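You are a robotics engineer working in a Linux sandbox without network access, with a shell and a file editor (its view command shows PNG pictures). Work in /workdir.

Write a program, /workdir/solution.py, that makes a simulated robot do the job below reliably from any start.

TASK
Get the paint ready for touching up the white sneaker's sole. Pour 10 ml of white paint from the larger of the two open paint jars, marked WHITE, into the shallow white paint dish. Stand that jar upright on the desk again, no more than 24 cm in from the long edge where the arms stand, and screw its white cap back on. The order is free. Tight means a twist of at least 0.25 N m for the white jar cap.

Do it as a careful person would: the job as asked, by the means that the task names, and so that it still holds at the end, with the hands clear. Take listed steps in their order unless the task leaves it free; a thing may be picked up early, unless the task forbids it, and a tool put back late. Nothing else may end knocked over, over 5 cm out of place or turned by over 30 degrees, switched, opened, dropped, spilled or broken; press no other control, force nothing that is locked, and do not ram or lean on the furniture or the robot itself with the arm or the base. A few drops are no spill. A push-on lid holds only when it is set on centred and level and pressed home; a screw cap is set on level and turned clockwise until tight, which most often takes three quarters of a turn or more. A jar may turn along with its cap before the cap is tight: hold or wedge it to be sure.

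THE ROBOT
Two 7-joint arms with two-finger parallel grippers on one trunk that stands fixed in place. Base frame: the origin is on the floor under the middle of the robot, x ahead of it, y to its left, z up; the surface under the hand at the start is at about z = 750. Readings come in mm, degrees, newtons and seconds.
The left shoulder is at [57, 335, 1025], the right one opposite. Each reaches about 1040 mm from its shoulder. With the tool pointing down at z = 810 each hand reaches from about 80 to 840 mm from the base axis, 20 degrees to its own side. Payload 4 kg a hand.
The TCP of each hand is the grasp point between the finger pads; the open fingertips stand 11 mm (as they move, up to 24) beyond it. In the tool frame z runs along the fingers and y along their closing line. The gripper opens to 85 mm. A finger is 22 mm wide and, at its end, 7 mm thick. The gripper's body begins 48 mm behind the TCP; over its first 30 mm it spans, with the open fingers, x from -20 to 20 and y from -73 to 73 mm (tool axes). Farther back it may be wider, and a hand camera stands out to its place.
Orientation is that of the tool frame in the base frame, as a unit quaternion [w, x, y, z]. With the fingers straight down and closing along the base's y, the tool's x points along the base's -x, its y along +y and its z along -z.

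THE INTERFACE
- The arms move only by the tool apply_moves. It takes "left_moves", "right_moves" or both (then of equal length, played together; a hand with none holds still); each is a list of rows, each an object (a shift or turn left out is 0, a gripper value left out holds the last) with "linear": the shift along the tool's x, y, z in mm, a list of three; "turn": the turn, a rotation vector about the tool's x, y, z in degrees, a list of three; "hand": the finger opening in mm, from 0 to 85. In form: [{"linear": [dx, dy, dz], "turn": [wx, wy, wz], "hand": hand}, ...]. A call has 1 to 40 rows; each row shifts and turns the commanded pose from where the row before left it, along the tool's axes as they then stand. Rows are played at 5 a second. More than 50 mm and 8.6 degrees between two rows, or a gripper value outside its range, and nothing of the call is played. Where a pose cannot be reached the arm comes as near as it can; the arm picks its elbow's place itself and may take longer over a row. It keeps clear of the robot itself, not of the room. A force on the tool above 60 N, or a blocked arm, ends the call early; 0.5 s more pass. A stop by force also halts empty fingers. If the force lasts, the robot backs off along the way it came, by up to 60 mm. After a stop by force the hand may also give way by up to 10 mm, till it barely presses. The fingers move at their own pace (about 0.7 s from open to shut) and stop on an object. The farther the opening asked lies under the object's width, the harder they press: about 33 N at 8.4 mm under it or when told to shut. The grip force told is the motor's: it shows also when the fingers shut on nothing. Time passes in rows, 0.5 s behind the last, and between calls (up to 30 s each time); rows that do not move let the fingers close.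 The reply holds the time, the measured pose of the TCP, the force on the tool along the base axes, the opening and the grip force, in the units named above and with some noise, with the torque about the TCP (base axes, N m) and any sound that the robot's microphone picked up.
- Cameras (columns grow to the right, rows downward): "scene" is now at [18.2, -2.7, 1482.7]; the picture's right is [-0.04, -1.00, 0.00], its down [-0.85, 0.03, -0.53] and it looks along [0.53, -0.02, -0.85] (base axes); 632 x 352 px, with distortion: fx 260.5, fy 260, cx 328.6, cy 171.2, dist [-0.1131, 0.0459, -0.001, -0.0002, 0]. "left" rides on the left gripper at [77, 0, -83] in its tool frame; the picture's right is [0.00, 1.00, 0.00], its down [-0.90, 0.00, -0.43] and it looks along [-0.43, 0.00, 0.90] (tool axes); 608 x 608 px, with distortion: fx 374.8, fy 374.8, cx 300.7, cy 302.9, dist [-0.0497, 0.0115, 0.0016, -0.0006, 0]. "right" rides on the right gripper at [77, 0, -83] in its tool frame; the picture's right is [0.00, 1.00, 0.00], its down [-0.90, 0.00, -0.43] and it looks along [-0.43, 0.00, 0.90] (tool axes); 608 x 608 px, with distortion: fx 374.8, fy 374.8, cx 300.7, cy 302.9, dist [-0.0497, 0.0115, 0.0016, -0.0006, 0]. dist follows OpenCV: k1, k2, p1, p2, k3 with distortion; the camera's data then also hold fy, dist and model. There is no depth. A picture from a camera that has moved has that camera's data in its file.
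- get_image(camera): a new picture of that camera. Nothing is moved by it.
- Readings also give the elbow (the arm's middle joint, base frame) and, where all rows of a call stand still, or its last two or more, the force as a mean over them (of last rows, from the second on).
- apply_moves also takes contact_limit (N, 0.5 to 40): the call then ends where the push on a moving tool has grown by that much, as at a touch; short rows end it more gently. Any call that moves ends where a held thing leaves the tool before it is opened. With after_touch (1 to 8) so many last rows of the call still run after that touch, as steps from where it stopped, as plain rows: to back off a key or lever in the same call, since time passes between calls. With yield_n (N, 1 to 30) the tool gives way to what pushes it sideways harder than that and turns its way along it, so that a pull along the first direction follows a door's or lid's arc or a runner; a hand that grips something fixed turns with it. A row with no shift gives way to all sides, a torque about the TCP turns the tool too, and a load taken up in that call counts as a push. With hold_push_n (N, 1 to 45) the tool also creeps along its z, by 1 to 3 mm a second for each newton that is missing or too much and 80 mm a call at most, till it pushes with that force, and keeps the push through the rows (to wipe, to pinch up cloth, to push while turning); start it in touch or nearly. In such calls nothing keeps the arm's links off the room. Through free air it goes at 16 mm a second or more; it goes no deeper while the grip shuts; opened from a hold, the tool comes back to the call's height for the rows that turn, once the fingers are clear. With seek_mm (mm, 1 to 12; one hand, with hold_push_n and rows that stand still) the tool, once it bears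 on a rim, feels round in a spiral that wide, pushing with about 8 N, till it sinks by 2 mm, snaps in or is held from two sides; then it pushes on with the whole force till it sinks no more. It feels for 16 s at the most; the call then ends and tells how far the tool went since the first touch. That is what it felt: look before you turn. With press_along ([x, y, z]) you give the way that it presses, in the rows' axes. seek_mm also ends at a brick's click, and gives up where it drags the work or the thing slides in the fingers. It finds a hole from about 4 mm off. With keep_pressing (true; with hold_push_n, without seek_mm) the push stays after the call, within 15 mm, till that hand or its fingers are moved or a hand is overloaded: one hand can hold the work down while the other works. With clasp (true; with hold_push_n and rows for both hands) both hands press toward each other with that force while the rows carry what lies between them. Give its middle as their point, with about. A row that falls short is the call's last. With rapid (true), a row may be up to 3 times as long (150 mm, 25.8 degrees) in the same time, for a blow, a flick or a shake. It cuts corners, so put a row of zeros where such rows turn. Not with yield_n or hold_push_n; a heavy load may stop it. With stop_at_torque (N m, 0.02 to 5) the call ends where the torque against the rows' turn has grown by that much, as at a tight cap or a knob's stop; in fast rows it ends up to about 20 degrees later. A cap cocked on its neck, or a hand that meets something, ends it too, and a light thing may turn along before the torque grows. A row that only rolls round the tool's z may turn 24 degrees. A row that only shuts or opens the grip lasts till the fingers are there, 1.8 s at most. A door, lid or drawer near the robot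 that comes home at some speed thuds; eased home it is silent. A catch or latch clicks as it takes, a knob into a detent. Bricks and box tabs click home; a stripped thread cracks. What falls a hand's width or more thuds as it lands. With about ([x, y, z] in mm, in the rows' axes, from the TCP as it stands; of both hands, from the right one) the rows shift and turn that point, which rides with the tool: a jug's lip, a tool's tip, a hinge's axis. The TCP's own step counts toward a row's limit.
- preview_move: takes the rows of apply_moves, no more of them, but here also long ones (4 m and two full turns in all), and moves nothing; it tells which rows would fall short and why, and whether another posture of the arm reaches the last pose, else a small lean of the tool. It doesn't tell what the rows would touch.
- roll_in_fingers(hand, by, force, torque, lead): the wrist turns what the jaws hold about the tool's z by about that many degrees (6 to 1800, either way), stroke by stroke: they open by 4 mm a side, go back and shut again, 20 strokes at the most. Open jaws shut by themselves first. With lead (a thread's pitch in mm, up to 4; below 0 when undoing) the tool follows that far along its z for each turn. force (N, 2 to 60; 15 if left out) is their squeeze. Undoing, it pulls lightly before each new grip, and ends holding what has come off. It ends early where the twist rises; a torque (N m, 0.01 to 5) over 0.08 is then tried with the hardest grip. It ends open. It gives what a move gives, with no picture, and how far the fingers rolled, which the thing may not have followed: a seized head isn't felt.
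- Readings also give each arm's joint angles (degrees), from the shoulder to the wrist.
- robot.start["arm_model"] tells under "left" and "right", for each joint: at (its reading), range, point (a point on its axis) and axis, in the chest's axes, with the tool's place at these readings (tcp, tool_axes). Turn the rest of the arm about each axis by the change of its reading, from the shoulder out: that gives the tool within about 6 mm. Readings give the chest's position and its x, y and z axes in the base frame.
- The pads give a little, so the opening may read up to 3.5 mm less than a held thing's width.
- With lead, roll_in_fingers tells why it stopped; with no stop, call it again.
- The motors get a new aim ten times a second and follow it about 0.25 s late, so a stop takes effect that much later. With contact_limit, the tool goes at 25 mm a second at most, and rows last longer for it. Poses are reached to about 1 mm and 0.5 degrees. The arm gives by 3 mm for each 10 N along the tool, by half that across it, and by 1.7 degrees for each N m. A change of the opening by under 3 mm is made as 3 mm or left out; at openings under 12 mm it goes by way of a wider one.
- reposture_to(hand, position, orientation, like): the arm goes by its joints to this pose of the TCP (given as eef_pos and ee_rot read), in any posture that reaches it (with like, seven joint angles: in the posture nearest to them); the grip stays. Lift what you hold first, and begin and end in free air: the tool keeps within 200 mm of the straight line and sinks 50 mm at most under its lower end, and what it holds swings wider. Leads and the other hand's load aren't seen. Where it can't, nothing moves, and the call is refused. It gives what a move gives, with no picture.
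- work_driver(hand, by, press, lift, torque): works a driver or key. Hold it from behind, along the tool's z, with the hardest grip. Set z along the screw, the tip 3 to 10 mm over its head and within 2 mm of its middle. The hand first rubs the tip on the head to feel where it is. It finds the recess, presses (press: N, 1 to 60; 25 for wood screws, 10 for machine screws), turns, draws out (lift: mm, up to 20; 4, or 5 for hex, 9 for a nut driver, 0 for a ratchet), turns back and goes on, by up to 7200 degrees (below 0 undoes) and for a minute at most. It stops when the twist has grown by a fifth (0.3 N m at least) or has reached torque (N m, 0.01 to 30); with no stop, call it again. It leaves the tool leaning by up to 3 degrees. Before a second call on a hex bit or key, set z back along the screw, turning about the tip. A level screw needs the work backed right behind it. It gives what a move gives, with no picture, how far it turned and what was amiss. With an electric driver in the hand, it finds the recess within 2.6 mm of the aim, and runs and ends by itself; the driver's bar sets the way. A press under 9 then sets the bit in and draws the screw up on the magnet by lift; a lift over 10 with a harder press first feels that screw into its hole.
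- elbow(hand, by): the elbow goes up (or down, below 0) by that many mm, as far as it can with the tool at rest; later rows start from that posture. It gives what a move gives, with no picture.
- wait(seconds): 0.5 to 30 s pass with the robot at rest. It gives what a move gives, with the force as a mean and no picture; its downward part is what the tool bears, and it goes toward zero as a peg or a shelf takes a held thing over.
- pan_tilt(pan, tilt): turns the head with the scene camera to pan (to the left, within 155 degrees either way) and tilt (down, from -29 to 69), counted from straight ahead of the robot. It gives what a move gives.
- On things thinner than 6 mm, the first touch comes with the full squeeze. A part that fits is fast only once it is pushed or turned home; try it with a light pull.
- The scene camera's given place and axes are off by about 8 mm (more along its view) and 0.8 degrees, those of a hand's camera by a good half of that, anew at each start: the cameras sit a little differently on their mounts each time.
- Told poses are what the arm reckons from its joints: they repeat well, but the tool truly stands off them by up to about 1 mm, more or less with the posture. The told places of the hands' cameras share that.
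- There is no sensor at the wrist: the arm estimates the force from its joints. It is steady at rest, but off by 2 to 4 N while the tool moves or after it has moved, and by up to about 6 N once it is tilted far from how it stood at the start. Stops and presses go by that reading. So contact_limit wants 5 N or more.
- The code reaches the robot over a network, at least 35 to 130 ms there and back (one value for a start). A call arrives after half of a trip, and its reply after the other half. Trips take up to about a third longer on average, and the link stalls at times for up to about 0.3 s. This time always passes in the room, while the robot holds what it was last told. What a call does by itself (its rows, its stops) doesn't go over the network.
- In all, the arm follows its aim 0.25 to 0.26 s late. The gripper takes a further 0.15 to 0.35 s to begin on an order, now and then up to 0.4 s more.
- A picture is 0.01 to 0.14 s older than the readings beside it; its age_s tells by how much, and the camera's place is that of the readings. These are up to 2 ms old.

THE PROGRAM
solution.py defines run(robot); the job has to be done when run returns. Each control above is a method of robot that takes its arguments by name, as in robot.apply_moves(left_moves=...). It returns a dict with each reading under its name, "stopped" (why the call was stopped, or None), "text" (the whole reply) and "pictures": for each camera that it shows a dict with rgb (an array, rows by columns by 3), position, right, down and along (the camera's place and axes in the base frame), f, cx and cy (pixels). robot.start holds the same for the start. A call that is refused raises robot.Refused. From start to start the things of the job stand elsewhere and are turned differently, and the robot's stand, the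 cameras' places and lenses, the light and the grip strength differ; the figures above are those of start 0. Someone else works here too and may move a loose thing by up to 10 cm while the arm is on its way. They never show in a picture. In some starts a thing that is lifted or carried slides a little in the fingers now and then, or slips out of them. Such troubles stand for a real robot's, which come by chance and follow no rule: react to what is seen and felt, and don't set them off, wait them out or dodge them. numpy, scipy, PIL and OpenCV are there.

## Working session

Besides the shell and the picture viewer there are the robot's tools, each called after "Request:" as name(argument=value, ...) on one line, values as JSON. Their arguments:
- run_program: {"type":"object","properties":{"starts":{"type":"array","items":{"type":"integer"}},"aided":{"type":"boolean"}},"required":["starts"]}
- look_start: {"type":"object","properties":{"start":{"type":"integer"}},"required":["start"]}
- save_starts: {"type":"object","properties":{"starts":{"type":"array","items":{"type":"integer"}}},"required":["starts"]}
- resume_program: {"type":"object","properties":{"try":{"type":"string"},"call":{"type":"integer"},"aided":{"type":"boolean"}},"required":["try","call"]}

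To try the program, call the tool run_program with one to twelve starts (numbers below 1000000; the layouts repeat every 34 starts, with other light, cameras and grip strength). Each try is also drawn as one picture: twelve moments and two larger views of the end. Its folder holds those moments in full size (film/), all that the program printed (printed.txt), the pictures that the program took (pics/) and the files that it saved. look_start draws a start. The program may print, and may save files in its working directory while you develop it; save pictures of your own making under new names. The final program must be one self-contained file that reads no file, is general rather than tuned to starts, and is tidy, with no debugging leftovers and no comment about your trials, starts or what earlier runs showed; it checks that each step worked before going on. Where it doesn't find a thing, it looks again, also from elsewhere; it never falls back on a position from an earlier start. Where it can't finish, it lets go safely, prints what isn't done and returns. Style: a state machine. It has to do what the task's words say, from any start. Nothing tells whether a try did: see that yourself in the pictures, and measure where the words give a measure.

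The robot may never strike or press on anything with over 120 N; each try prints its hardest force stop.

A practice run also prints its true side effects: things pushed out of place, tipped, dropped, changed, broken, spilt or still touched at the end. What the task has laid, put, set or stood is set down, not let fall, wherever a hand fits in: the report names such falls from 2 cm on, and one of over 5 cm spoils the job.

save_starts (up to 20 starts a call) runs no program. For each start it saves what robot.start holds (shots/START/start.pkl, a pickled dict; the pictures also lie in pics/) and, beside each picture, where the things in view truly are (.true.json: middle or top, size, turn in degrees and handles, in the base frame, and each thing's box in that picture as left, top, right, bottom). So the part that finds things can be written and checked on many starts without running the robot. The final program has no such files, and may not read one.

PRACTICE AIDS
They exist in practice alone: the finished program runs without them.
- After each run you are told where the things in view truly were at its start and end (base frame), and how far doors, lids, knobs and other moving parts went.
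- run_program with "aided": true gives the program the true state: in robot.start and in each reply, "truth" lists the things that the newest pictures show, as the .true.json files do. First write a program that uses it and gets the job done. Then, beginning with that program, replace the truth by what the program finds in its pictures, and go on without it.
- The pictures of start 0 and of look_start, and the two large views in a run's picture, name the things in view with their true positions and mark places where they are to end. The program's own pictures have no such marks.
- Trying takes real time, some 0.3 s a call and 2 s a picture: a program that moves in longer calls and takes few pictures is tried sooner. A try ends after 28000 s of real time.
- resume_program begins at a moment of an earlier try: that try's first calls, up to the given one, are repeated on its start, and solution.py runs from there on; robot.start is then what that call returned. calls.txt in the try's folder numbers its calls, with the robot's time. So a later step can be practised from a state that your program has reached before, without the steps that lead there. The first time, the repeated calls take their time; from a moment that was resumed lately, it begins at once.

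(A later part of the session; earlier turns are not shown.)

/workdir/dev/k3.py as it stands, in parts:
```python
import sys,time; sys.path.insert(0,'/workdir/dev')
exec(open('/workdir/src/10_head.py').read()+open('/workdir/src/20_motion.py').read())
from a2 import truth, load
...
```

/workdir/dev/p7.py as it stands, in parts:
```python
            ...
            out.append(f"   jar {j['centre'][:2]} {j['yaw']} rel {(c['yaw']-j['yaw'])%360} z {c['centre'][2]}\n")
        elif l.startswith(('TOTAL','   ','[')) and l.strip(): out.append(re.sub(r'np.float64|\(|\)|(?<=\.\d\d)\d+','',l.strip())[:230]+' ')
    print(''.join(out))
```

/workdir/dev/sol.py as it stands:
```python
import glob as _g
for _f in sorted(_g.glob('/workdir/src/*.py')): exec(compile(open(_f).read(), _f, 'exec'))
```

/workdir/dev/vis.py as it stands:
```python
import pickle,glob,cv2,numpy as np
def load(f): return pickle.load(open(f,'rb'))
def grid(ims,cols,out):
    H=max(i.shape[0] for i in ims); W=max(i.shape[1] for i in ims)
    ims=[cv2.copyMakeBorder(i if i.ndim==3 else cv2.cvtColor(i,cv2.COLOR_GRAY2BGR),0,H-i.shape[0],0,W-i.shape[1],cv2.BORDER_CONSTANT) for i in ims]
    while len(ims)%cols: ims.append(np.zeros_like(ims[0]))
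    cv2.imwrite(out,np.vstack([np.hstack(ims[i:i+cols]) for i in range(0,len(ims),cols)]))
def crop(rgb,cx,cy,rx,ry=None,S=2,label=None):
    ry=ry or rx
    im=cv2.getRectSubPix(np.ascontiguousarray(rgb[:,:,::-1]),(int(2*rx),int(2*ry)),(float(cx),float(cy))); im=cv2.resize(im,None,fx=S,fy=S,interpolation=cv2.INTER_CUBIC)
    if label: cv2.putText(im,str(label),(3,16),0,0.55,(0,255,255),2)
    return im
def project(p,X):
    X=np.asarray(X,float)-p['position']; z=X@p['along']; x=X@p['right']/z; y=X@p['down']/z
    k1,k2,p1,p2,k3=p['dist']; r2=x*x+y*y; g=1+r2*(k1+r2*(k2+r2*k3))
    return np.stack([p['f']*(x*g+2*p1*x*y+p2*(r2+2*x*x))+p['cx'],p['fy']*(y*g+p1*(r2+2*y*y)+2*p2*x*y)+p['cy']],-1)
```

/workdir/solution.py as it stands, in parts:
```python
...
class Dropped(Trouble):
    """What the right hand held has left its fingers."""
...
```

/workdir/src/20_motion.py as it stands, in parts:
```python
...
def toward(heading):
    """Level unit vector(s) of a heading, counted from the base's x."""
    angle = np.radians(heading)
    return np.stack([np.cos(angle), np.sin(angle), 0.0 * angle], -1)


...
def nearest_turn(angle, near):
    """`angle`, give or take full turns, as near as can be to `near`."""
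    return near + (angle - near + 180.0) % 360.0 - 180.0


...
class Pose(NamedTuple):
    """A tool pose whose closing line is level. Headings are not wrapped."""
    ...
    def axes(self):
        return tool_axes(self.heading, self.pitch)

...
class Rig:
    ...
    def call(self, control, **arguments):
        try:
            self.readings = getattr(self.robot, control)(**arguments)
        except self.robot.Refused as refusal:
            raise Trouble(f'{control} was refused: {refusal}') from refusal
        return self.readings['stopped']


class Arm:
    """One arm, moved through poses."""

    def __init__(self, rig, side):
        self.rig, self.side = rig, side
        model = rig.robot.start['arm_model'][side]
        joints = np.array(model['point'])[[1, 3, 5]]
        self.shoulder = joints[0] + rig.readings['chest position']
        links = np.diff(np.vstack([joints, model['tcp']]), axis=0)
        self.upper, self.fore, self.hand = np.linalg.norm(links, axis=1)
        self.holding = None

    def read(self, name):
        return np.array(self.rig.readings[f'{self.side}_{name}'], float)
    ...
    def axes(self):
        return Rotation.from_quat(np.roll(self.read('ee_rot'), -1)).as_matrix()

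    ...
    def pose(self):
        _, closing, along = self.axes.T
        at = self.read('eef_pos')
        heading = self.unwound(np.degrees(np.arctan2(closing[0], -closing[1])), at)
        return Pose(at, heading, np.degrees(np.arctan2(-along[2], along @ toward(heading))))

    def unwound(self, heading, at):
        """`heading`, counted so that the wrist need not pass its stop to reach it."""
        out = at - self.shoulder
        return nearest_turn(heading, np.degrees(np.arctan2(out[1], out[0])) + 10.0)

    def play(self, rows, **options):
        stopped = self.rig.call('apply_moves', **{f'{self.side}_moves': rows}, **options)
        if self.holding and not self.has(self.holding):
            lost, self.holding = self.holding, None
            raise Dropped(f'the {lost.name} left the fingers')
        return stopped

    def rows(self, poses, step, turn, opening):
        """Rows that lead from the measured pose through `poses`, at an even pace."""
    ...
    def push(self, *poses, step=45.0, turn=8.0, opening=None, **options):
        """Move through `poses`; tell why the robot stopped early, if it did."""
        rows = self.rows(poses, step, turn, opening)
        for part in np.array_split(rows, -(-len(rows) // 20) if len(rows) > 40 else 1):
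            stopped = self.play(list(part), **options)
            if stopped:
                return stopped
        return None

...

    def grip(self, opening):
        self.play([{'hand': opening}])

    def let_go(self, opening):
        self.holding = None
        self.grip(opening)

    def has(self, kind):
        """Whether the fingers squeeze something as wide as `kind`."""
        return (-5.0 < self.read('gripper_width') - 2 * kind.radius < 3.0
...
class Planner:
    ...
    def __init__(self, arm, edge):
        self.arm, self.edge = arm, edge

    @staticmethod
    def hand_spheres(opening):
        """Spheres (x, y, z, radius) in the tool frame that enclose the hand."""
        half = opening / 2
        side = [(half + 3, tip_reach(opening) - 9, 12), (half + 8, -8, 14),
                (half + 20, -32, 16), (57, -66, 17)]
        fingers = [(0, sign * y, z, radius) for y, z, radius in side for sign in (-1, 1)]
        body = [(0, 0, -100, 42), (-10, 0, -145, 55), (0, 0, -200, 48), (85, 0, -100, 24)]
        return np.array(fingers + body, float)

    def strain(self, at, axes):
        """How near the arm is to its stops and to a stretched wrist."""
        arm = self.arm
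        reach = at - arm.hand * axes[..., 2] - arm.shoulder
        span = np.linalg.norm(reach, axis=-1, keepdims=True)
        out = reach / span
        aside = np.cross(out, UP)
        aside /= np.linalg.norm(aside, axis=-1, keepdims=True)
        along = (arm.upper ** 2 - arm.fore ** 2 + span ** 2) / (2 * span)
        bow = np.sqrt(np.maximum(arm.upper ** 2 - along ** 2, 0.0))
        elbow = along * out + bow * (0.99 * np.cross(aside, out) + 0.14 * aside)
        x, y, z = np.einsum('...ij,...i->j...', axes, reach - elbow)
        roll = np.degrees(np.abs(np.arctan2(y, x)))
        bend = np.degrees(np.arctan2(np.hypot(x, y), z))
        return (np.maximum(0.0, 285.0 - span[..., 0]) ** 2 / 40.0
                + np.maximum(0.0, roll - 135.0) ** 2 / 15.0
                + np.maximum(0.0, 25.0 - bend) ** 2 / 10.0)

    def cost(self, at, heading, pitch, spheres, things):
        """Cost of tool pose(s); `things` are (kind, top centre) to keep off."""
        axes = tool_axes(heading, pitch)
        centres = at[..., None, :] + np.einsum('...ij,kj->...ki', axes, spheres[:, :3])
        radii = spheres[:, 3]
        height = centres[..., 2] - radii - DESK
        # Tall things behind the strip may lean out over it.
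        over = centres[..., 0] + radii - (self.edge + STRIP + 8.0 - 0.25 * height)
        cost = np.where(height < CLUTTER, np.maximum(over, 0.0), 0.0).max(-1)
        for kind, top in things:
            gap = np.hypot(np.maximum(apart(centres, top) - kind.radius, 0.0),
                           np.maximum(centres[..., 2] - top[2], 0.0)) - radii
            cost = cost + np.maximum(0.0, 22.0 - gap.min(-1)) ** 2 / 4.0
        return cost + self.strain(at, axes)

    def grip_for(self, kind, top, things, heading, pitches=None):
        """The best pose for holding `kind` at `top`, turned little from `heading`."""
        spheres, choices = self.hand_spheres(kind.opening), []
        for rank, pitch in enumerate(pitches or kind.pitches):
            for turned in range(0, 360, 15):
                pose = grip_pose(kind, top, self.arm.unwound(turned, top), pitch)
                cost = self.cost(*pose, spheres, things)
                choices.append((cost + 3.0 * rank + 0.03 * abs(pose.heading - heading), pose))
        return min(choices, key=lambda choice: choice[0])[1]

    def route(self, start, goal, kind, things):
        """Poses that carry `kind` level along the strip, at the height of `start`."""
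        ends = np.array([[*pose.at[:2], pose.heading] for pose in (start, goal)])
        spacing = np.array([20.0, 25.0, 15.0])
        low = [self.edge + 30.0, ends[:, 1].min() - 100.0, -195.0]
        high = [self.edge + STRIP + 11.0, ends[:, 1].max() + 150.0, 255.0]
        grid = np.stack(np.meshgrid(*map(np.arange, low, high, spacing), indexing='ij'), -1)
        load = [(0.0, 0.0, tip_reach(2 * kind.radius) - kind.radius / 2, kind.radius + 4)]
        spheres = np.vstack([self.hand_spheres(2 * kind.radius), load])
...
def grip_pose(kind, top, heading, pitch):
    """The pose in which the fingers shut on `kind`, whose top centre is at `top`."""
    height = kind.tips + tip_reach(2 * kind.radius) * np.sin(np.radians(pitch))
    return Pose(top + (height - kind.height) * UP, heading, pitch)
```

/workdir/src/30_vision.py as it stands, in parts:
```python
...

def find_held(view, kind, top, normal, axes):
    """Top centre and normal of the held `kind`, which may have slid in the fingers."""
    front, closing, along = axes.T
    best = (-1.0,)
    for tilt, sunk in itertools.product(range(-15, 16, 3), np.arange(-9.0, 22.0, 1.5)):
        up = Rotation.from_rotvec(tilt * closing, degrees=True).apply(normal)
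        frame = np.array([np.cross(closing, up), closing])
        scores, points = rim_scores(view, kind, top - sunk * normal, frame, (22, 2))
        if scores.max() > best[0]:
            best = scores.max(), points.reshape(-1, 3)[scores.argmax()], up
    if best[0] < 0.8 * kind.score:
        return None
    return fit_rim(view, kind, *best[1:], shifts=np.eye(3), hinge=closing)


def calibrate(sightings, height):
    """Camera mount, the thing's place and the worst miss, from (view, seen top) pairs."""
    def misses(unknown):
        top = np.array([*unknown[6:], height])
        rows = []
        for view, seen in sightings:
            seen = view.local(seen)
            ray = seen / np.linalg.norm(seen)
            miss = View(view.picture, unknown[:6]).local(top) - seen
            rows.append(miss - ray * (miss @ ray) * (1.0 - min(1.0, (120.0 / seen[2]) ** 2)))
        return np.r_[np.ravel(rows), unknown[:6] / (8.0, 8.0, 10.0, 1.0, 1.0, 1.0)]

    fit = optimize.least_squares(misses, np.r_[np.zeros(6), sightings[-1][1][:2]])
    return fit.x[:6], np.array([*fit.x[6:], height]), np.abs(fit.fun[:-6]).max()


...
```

```bash
cd /workdir && cp -r src dev/src_v0 && cat > src/10_head.py <<'E'
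"""Pour 10 ml of white paint into the dish, stand the jar on the desk and cap it.

The dish is put on the kitchen scale, the paint is measured by the weight on the
scale's display, and the dish goes back to its place. The right hand does the
looking, carrying, pouring and screwing; the left hand holds the jar while the
cap is turned.

Lengths are in mm, angles in degrees, places in the robot's base frame.
"""
import collections
import enum
import functools
import itertools
from typing import NamedTuple

import cv2
import numpy as np
from scipy import ndimage, optimize, sparse
from scipy.sparse.csgraph import dijkstra
from scipy.spatial.transform import Rotation

UP = np.array([0.0, 0.0, 1.0])
DESK = 750.0            # height of the desk top
STRIP = 240.0           # depth of the bare strip along the desk's near edge
CLUTTER = 180.0         # how tall the things behind the strip may be
TRAVEL = DESK + 200.0   # an empty hand crosses the desk at this height
SCALE = DESK + 18.0     # height of the scale's platform
LIFT = 18.0             # things are carried this far above what they stand on
DOSE = 12.5             # grams in 10 ml of acrylic paint


class Kind(NamedTuple):
    """A round white thing, and how it is seen and held."""
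    name: str
    radius: float
    height: float
    edges: tuple    # (radius, weight) of the brightness steps seen on its top
    score: float    # least match with these edges
    opening: float  # finger opening on the way to it
    tips: float     # height of the shut fingertips over its foot
    pitches: tuple  # tool pitches at which it may be held, the best first


JAR = Kind('jar', 21.0, 42.0, ((18.0, 0.7), (20.0, -0.3)), 0.4, 64.0, 6.0, (105,))
DISH = Kind('dish', 36.0, 29.0, ((33.6, 0.5), (35.8, -0.5)), 0.4, 85.0, 7.0,
            (90, 80, 100, 70, 110))
CAP = Kind('cap', 22.0, 12.0, ((21.4, -1.0),), 0.45, 64.0, 6.5, (90,))
LID = CAP._replace(name='cap on the jar', height=46.0, tips=40.5)


class Trouble(Exception):
    """A step did not work."""
E
python3 - <<'E'
s=open('/workdir/src/20_motion.py').read()
def rep(a,b):
    global s
    assert s.count(a)==1,(s.count(a),a)
    s=s.replace(a,b)
rep('''        return self.readings['stopped']
''','''        return self.readings['stopped']

    def picture(self, camera):
        return self.robot.get_image(camera=camera)['pictures'][camera]
''')
rep('''        self.holding = None

    def read(''','''        self.holding, self.width = None, None

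    def read(''')
rep('''        heading = self.unwound(np.degrees(np.arctan2(closing[0], -closing[1])), at)
        return Pose(at, heading, np.degrees(np.arctan2(-along[2], along @ toward(heading))))

    def unwound(self, heading, at):
        """`heading`, counted so that the wrist need not pass its stop to reach it."""
        out = at - self.shoulder
        return nearest_turn(heading, np.degrees(np.arctan2(out[1], out[0])) + 10.0)

    def play(self, rows, **options):
        stopped = self.rig.call('apply_moves', **{f'{self.side}_moves': rows}, **options)
        if self.holding and not self.has(self.holding):
            lost, self.holding = self.holding, None
            raise Dropped(f'the {lost.name} left the fingers')
        return stopped
''','''        roll = self.read('joint angles')[6] * (1.0 if self.side == 'right' else -1.0)
        heading = self.unwound(np.degrees(np.arctan2(closing[0], -closing[1])), at, roll)
        return Pose(at, heading, np.degrees(np.arctan2(-along[2], along @ toward(heading))))

    def unwound(self, heading, at, roll=10.0):
        """`heading`, counted as the wrist reaches it from `roll` without passing its stop."""
        out = at - self.shoulder
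        return nearest_turn(heading, np.degrees(np.arctan2(out[1], out[0])) + roll)

    def play(self, rows, **options):
        """Play rows. The fingers stay put on a held thing unless it moves between them."""
        stopped = self.rig.call('apply_moves', **{f'{self.side}_moves': rows}, **options)
        if self.holding and abs(self.read('gripper_width') - self.width) > 0.45:
            raise Trouble(f'the {self.holding.name} slipped in the fingers')
        return stopped
''')
rep('''        for part in np.array_split(rows, -(-len(rows) // 20) if len(rows) > 40 else 1):
''','''        for part in np.array_split(rows, -(-len(rows) // 36)):
''')
rep('''    def grip(self, opening):
        self.play([{'hand': opening}])

    def let_go(self, opening):
        self.holding = None
        self.grip(opening)

    def has(self, kind):
''','''    def pause(self, rows):
        self.play([{}] * rows)

    def grasp(self, kind):
        """Shut the fingers on `kind`, and check that they have it."""
        self.play([{'hand': 0.0}])
        if not self.has(kind):
            raise Trouble(f'the {self.side} fingers did not shut on the {kind.name}')

    def watch(self, kind):
        """From now on, check after each move that `kind` sits in the fingers as it does."""
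        self.holding, self.width = kind, self.read('gripper_width')

    def let_go(self, opening):
        self.holding = None
        self.play([{'hand': opening}])

    def has(self, kind):
''')
rep('''        self.arm, self.edge = arm, edge
''','''        self.arm, self.edge = arm, edge
        self.lane = np.inf      # y of the free lane that leads to the scale
''')
rep('''        body = [(0, 0, -100, 42), (-10, 0, -145, 55), (0, 0, -200, 48), (85, 0, -100, 24)]
''','''        body = [(0, 0, -100, 42), (-54, 0, -105, 24), (-10, 0, -145, 55), (0, 0, -200, 48),
                (85, 0, -100, 24)]
''')
rep('''        return (np.maximum(0.0, 285.0 - span[..., 0]) ** 2 / 40.0
''','''        return (np.maximum(0.0, 285.0 - span[..., 0]) ** 2 / 40.0
                + np.maximum(0.0, span[..., 0] - 690.0) ** 2 / 20.0
''')
rep('''        cost = np.where(height < CLUTTER, np.maximum(over, 0.0), 0.0).max(-1)
''','''        free = (height > CLUTTER) | (np.abs(centres[..., 1] - self.lane) + radii < 140.0)
        cost = np.where(free, 0.0, np.maximum(over, 0.0)).max(-1)
''')
a=s.index('    def grip_for('); b=s.index('    def route(')
s=s[:a]+'''    def grips(self, kind, top, things, pitch):
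        """(cost, pose) of each way round to hold `kind` at `top`."""
        spheres = self.hand_spheres(kind.opening)
        poses = [grip_pose(kind, top, self.arm.unwound(heading, top), pitch)
                 for heading in range(0, 360, 15)]
        return [(self.cost(*pose, spheres, things), pose) for pose in poses]

    def grip_for(self, kind, top, things, heading):
        """The best pose for holding `kind` at `top`, turned little from `heading`."""
        return min(self.grips(kind, top, things, kind.pitches[0]),
                   key=lambda grip: grip[0] + 0.03 * abs(grip[1].heading - heading))[1]

    def transfer(self, kind, top, place, things, turn=None):
        """The best poses for taking `kind` at `top` and leaving it at `place`, after `turn`."""
        choices = []
        for rank, pitch in enumerate(kind.pitches):
            ends = (self.grips(kind, end, things, pitch) for end in (top, place))
            for (taking, take), (leaving, leave) in itertools.product(*ends):
                turned = leave.heading - take.heading
                amiss = 0.0 if turn is None else abs(nearest_turn(turned - turn, 0.0))
                cost = taking + leaving + 3.0 * rank + 0.03 * abs(turned) + amiss ** 2 / 20.0
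                choices.append((cost, take, leave))
        return min(choices, key=lambda choice: choice[0])[1:]

'''+s[b:]
open('/workdir/src/20_motion.py','w').write(s)

s=open('/workdir/src/30_vision.py').read()
a=s.index('def find_held('); b=s.index('def calibrate(')
s=s[:a]+s[b:]
open('/workdir/src/30_vision.py','w').write(s)
E
cd dev && python3 - <<'E'
from b2 import *
d=load(glob.glob('../runs/010_start8/p047*.pkl')[0]); pic=d['pic']
half=[(237,84),(275,92),(289,115),(305,118),(322,172),(345,176),(412,203),(432,232),(486,272),(486,333)]
poly=np.array(half+[(474-x,y) for x,y in half[::-1]],float); poly=poly/0.8+[0,192]
mask=np.full((608,608),255,np.uint8); cv2.fillPoly(mask,[poly.astype(np.int32)],0); mask[0]=mask[-1]=0; mask[:,0]=mask[:,-1]=0
dist=cv2.distanceTransform(mask,cv2.DIST_L2,5)
sh=np.array([60,-335.,1025])
def tilted(D,H,t,C,past,P0=105.):
    f=toward(H); g=grip_pose(JAR,np.array([0,0,42.]),H,P0); A=g.axes
    lip=A.T@(42*UP-19*f-g.at); foot=A.T@(-21*f-g.at)
    p=Pose(D,H,P0-t); a=p.axes
    at=D-f*past-a@lip; at[2]=D[2]+C-(a@foot)[2]
    return p._replace(at=at)
def cam(p):
    A=p.axes; q=dict(pic); q.update(position=p.at+A@[77,0,-83],right=A@[0,1,0],down=A@[-.904,0,-.428],along=A@[-.428,0,.904]); return q
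text=np.array([[x,y,768.] for x in (-10,0,10) for y in np.arange(-24,25,6)])
for C,past in ((7,11),(15,6),(15,10)):
 for off in ((76,50),(76,35),(76,62),(60,50),(92,50)):
    H=-100;D=np.array([*off,797.]); r=[]
    for t in (20,40,55,65,75,85):
        uv=np.clip(project(cam(tilted(D,H,t,C,past)),text),0,607).astype(int); r.append(int(dist[uv[:,1],uv[:,0]].min()))
    far=D+[554,-800,0]; L=[int(np.linalg.norm(p.at-310*p.axes[:,2]-sh)) for p in (tilted(far,H,15,C,past),tilted(far,H,20,C,past),tilted(far,H,20,C,past+50))]
    print(C,past,off,r,L,np.round(tilted(D,H,20,C,past).at-D),np.round(tilted(D,H,60,C,past).at-D))
E
```

```text
7 11 (76, 50) [87, 47, 35, 29, 10, 0] [720, 708, 689] [ -2. -12.  40.] [ -2. -11.  39.]
7 11 (76, 35) [67, 44, 22, 2, 0, 0] [729, 717, 697] [ -2. -12.  40.] [ -2. -11.  39.]
7 11 (76, 62) [108, 57, 36, 29, 21, 13] [713, 702, 683] [ -2. -12.  40.] [ -2. -11.  39.]
7 11 (60, 50) [63, 16, 4, 0, 0, 0] [707, 696, 676] [ -2. -12.  40.] [ -2. -11.  39.]
7 11 (92, 50) [87, 80, 64, 43, 26, 11] [732, 721, 703] [ -2. -12.  40.] [ -2. -11.  39.]
15 6 (76, 50) [78, 40, 27, 16, 0, 0] [723, 712, 692] [ -3. -17.  48.] [ -3. -16.  47.]
15 6 (76, 35) [59, 36, 11, 0, 0, 0] [732, 721, 700] [ -3. -17.  48.] [ -3. -16.  47.]
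15 6 (76, 62) [98, 47, 28, 22, 15, 0] [716, 705, 686] [ -3. -17.  48.] [ -3. -16.  47.]
15 6 (60, 50) [56, 8, 0, 0, 0, 0] [711, 699, 679] [ -3. -17.  48.] [ -3. -16.  47.]
15 6 (92, 50) [99, 71, 51, 29, 10, 0] [736, 725, 706] [ -3. -17.  48.] [ -3. -16.  47.]
15 10 (76, 50) [85, 42, 30, 23, 3, 0] [722, 710, 691] [ -2. -13.  48.] [ -2. -12.  47.]
15 10 (76, 35) [65, 38, 18, 0, 0, 0] [731, 719, 699] [ -2. -13.  48.] [ -2. -12.  47.]
15 10 (76, 62) [105, 52, 31, 23, 15, 5] [715, 704, 685] [ -2. -13.  48.] [ -2. -12.  47.]
15 10 (60, 50) [62, 13, 0, 0, 0, 0] [709, 697, 678] [ -2. -13.  48.] [ -2. -12.  47.]
15 10 (92, 50) [98, 73, 59, 36, 16, 1] [734, 723, 704] [ -2. -13.  48.] [ -2. -12.  47.]
```

```bash
cd /workdir && for s in 0 1 26 27; do echo == $s; grep -E '^(MODE|TOTAL|   still|   free|   before|\[np)' runs/012_start$s/printed.txt | sed 's/np.float64//g' | cut -c1-90 | tr '\n' ';' | sed 's/\([0-9]\.[0-9][0-9]\)[0-9]*/\1/g'; echo; done; grep -E '^(TOTAL)' runs/012_start13/printed.txt | tail -8| sed 's/np.float64//g'| sed 's/\([0-9]\.[0-9][0-9]\)[0-9]*/\1/g' | tr '\n' ';'; ls runs/012_start1/pics | head; cat runs/012_start1/pics/*001*right*.json | head -40; tail -3 runs/012_start1/calls.txt | cut -c1-200
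```

```text
== 0
MODE A;TOTAL 59.88 [(0.38), (0.12)];   free [(0.3), (0.01)];TOTAL 119.86 [(0.22), (0.12)];   free [(0.28), (0.05)];TOTAL 178.91 [(0.29), (0.13)];   free [(0.36), (0.09)];TOTAL 238.34 [(0.41), (0.16)];   free [(0.44), (-0.08)];TOTAL 241.93 [(0.27), (0.2)];TOTAL 245.78 [(0.23), (0.28)];TOTAL 249.60 [(0.14), (0.18)];TOTAL 253.22 [(-0.03), (0.4)];TOTAL 257.30 [(-0.07), (0.45)];TOTAL 261.13 [(0.03), (0.42)];TOTAL 264.87 [(-0.51), (0.71)];TOTAL 269.09 [(-0.11), (0.47)];TOTAL 272.81 [(-0.31), (0.55)];TOTAL 276.55 [(-0.37), (0.64)];TOTAL 281.33 [(-0.23), (0.43)];TOTAL 284.59 [(-0.36), (0.59)];TOTAL 288.10 [(-0.42), (0.87)];TOTAL 292.04 [(-0.68), (0.93)];TOTAL 296.33 [(-0.47), (0.78)];TOTAL 300.49 [(-0.31), (0.64)];   free [(0.59), (-0.08)];
== 1
MODE C;   before [(0.37), (-0.04)];TOTAL 70.04 [(0.17), (-0.01)];   before [(0.22), (-0.18)];TOTAL 140.09 [(0.07), (-0.03)];   before [(-0.11), (-0.25)];TOTAL 210.14 [(-0.23), (0.17)];   before [(0.11), (-0.02)];TOTAL 263.09 [(0.12), (-0.11)];   still [(0.11), (-0.11)];   free [(0.07), (0.01)];
== 26
MODE B;[(-0.36), (0.02)] {'stopped': None, 'time': 40.8, 'head pan, tilt': [37.2, 61.3], 'fingers;[(-0.42), (-0.04)] {'stopped': None, 'time': 56.1, 'head pan, tilt': [37.2, 61.3], 'finger;[(-0.44), (-0.13)] {'stopped': None, 'time': 78.8, 'head pan, tilt': [37.2, 61.3], 'finger;[(-0.22), (-0.07)] {'stopped': 'the twist at the wrist rose to the torque asked for', 'tim;
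== 27
MODE E;   before [(0.26), (0.07)];TOTAL 69.63 [(0.2), (0.17)];   before [(0.03), (0.2)];TOTAL 139.43 [(-0.01), (0.22)];   before [(0.2), (0.06)];TOTAL 208.86 [(0.19), (0.08)];   before [(0.16), (0.09)];TOTAL 273.58 [(0.43), (-0.03)];   still [(0.42), (-0.02)];   free [(0.25), (0.12)];
TOTAL 274.76 [(-0.42), (0.4)];TOTAL 278.41 [(-0.46), (0.5)];TOTAL 282.71 [(-0.41), (0.39)];TOTAL 286.04 [(-0.75), (0.67)];TOTAL 290.12 [(-0.86), (0.55)];TOTAL 293.82 [(-0.98), (0.76)];TOTAL 298.01 [(-0.92), (0.83)];TOTAL 302.59 [(-0.66), (0.47)];000_left.json
000_left.png
000_right.json
000_right.png
000_scene.json
000_scene.png
004_right.json
004_right.png
007_right.json
007_right.png
53 81.8 s apply_moves
54 81.9 s get_image
55 84.3 s apply_movescat: 'runs/012_start1/pics/*001*right*.json': No such file or directory
```

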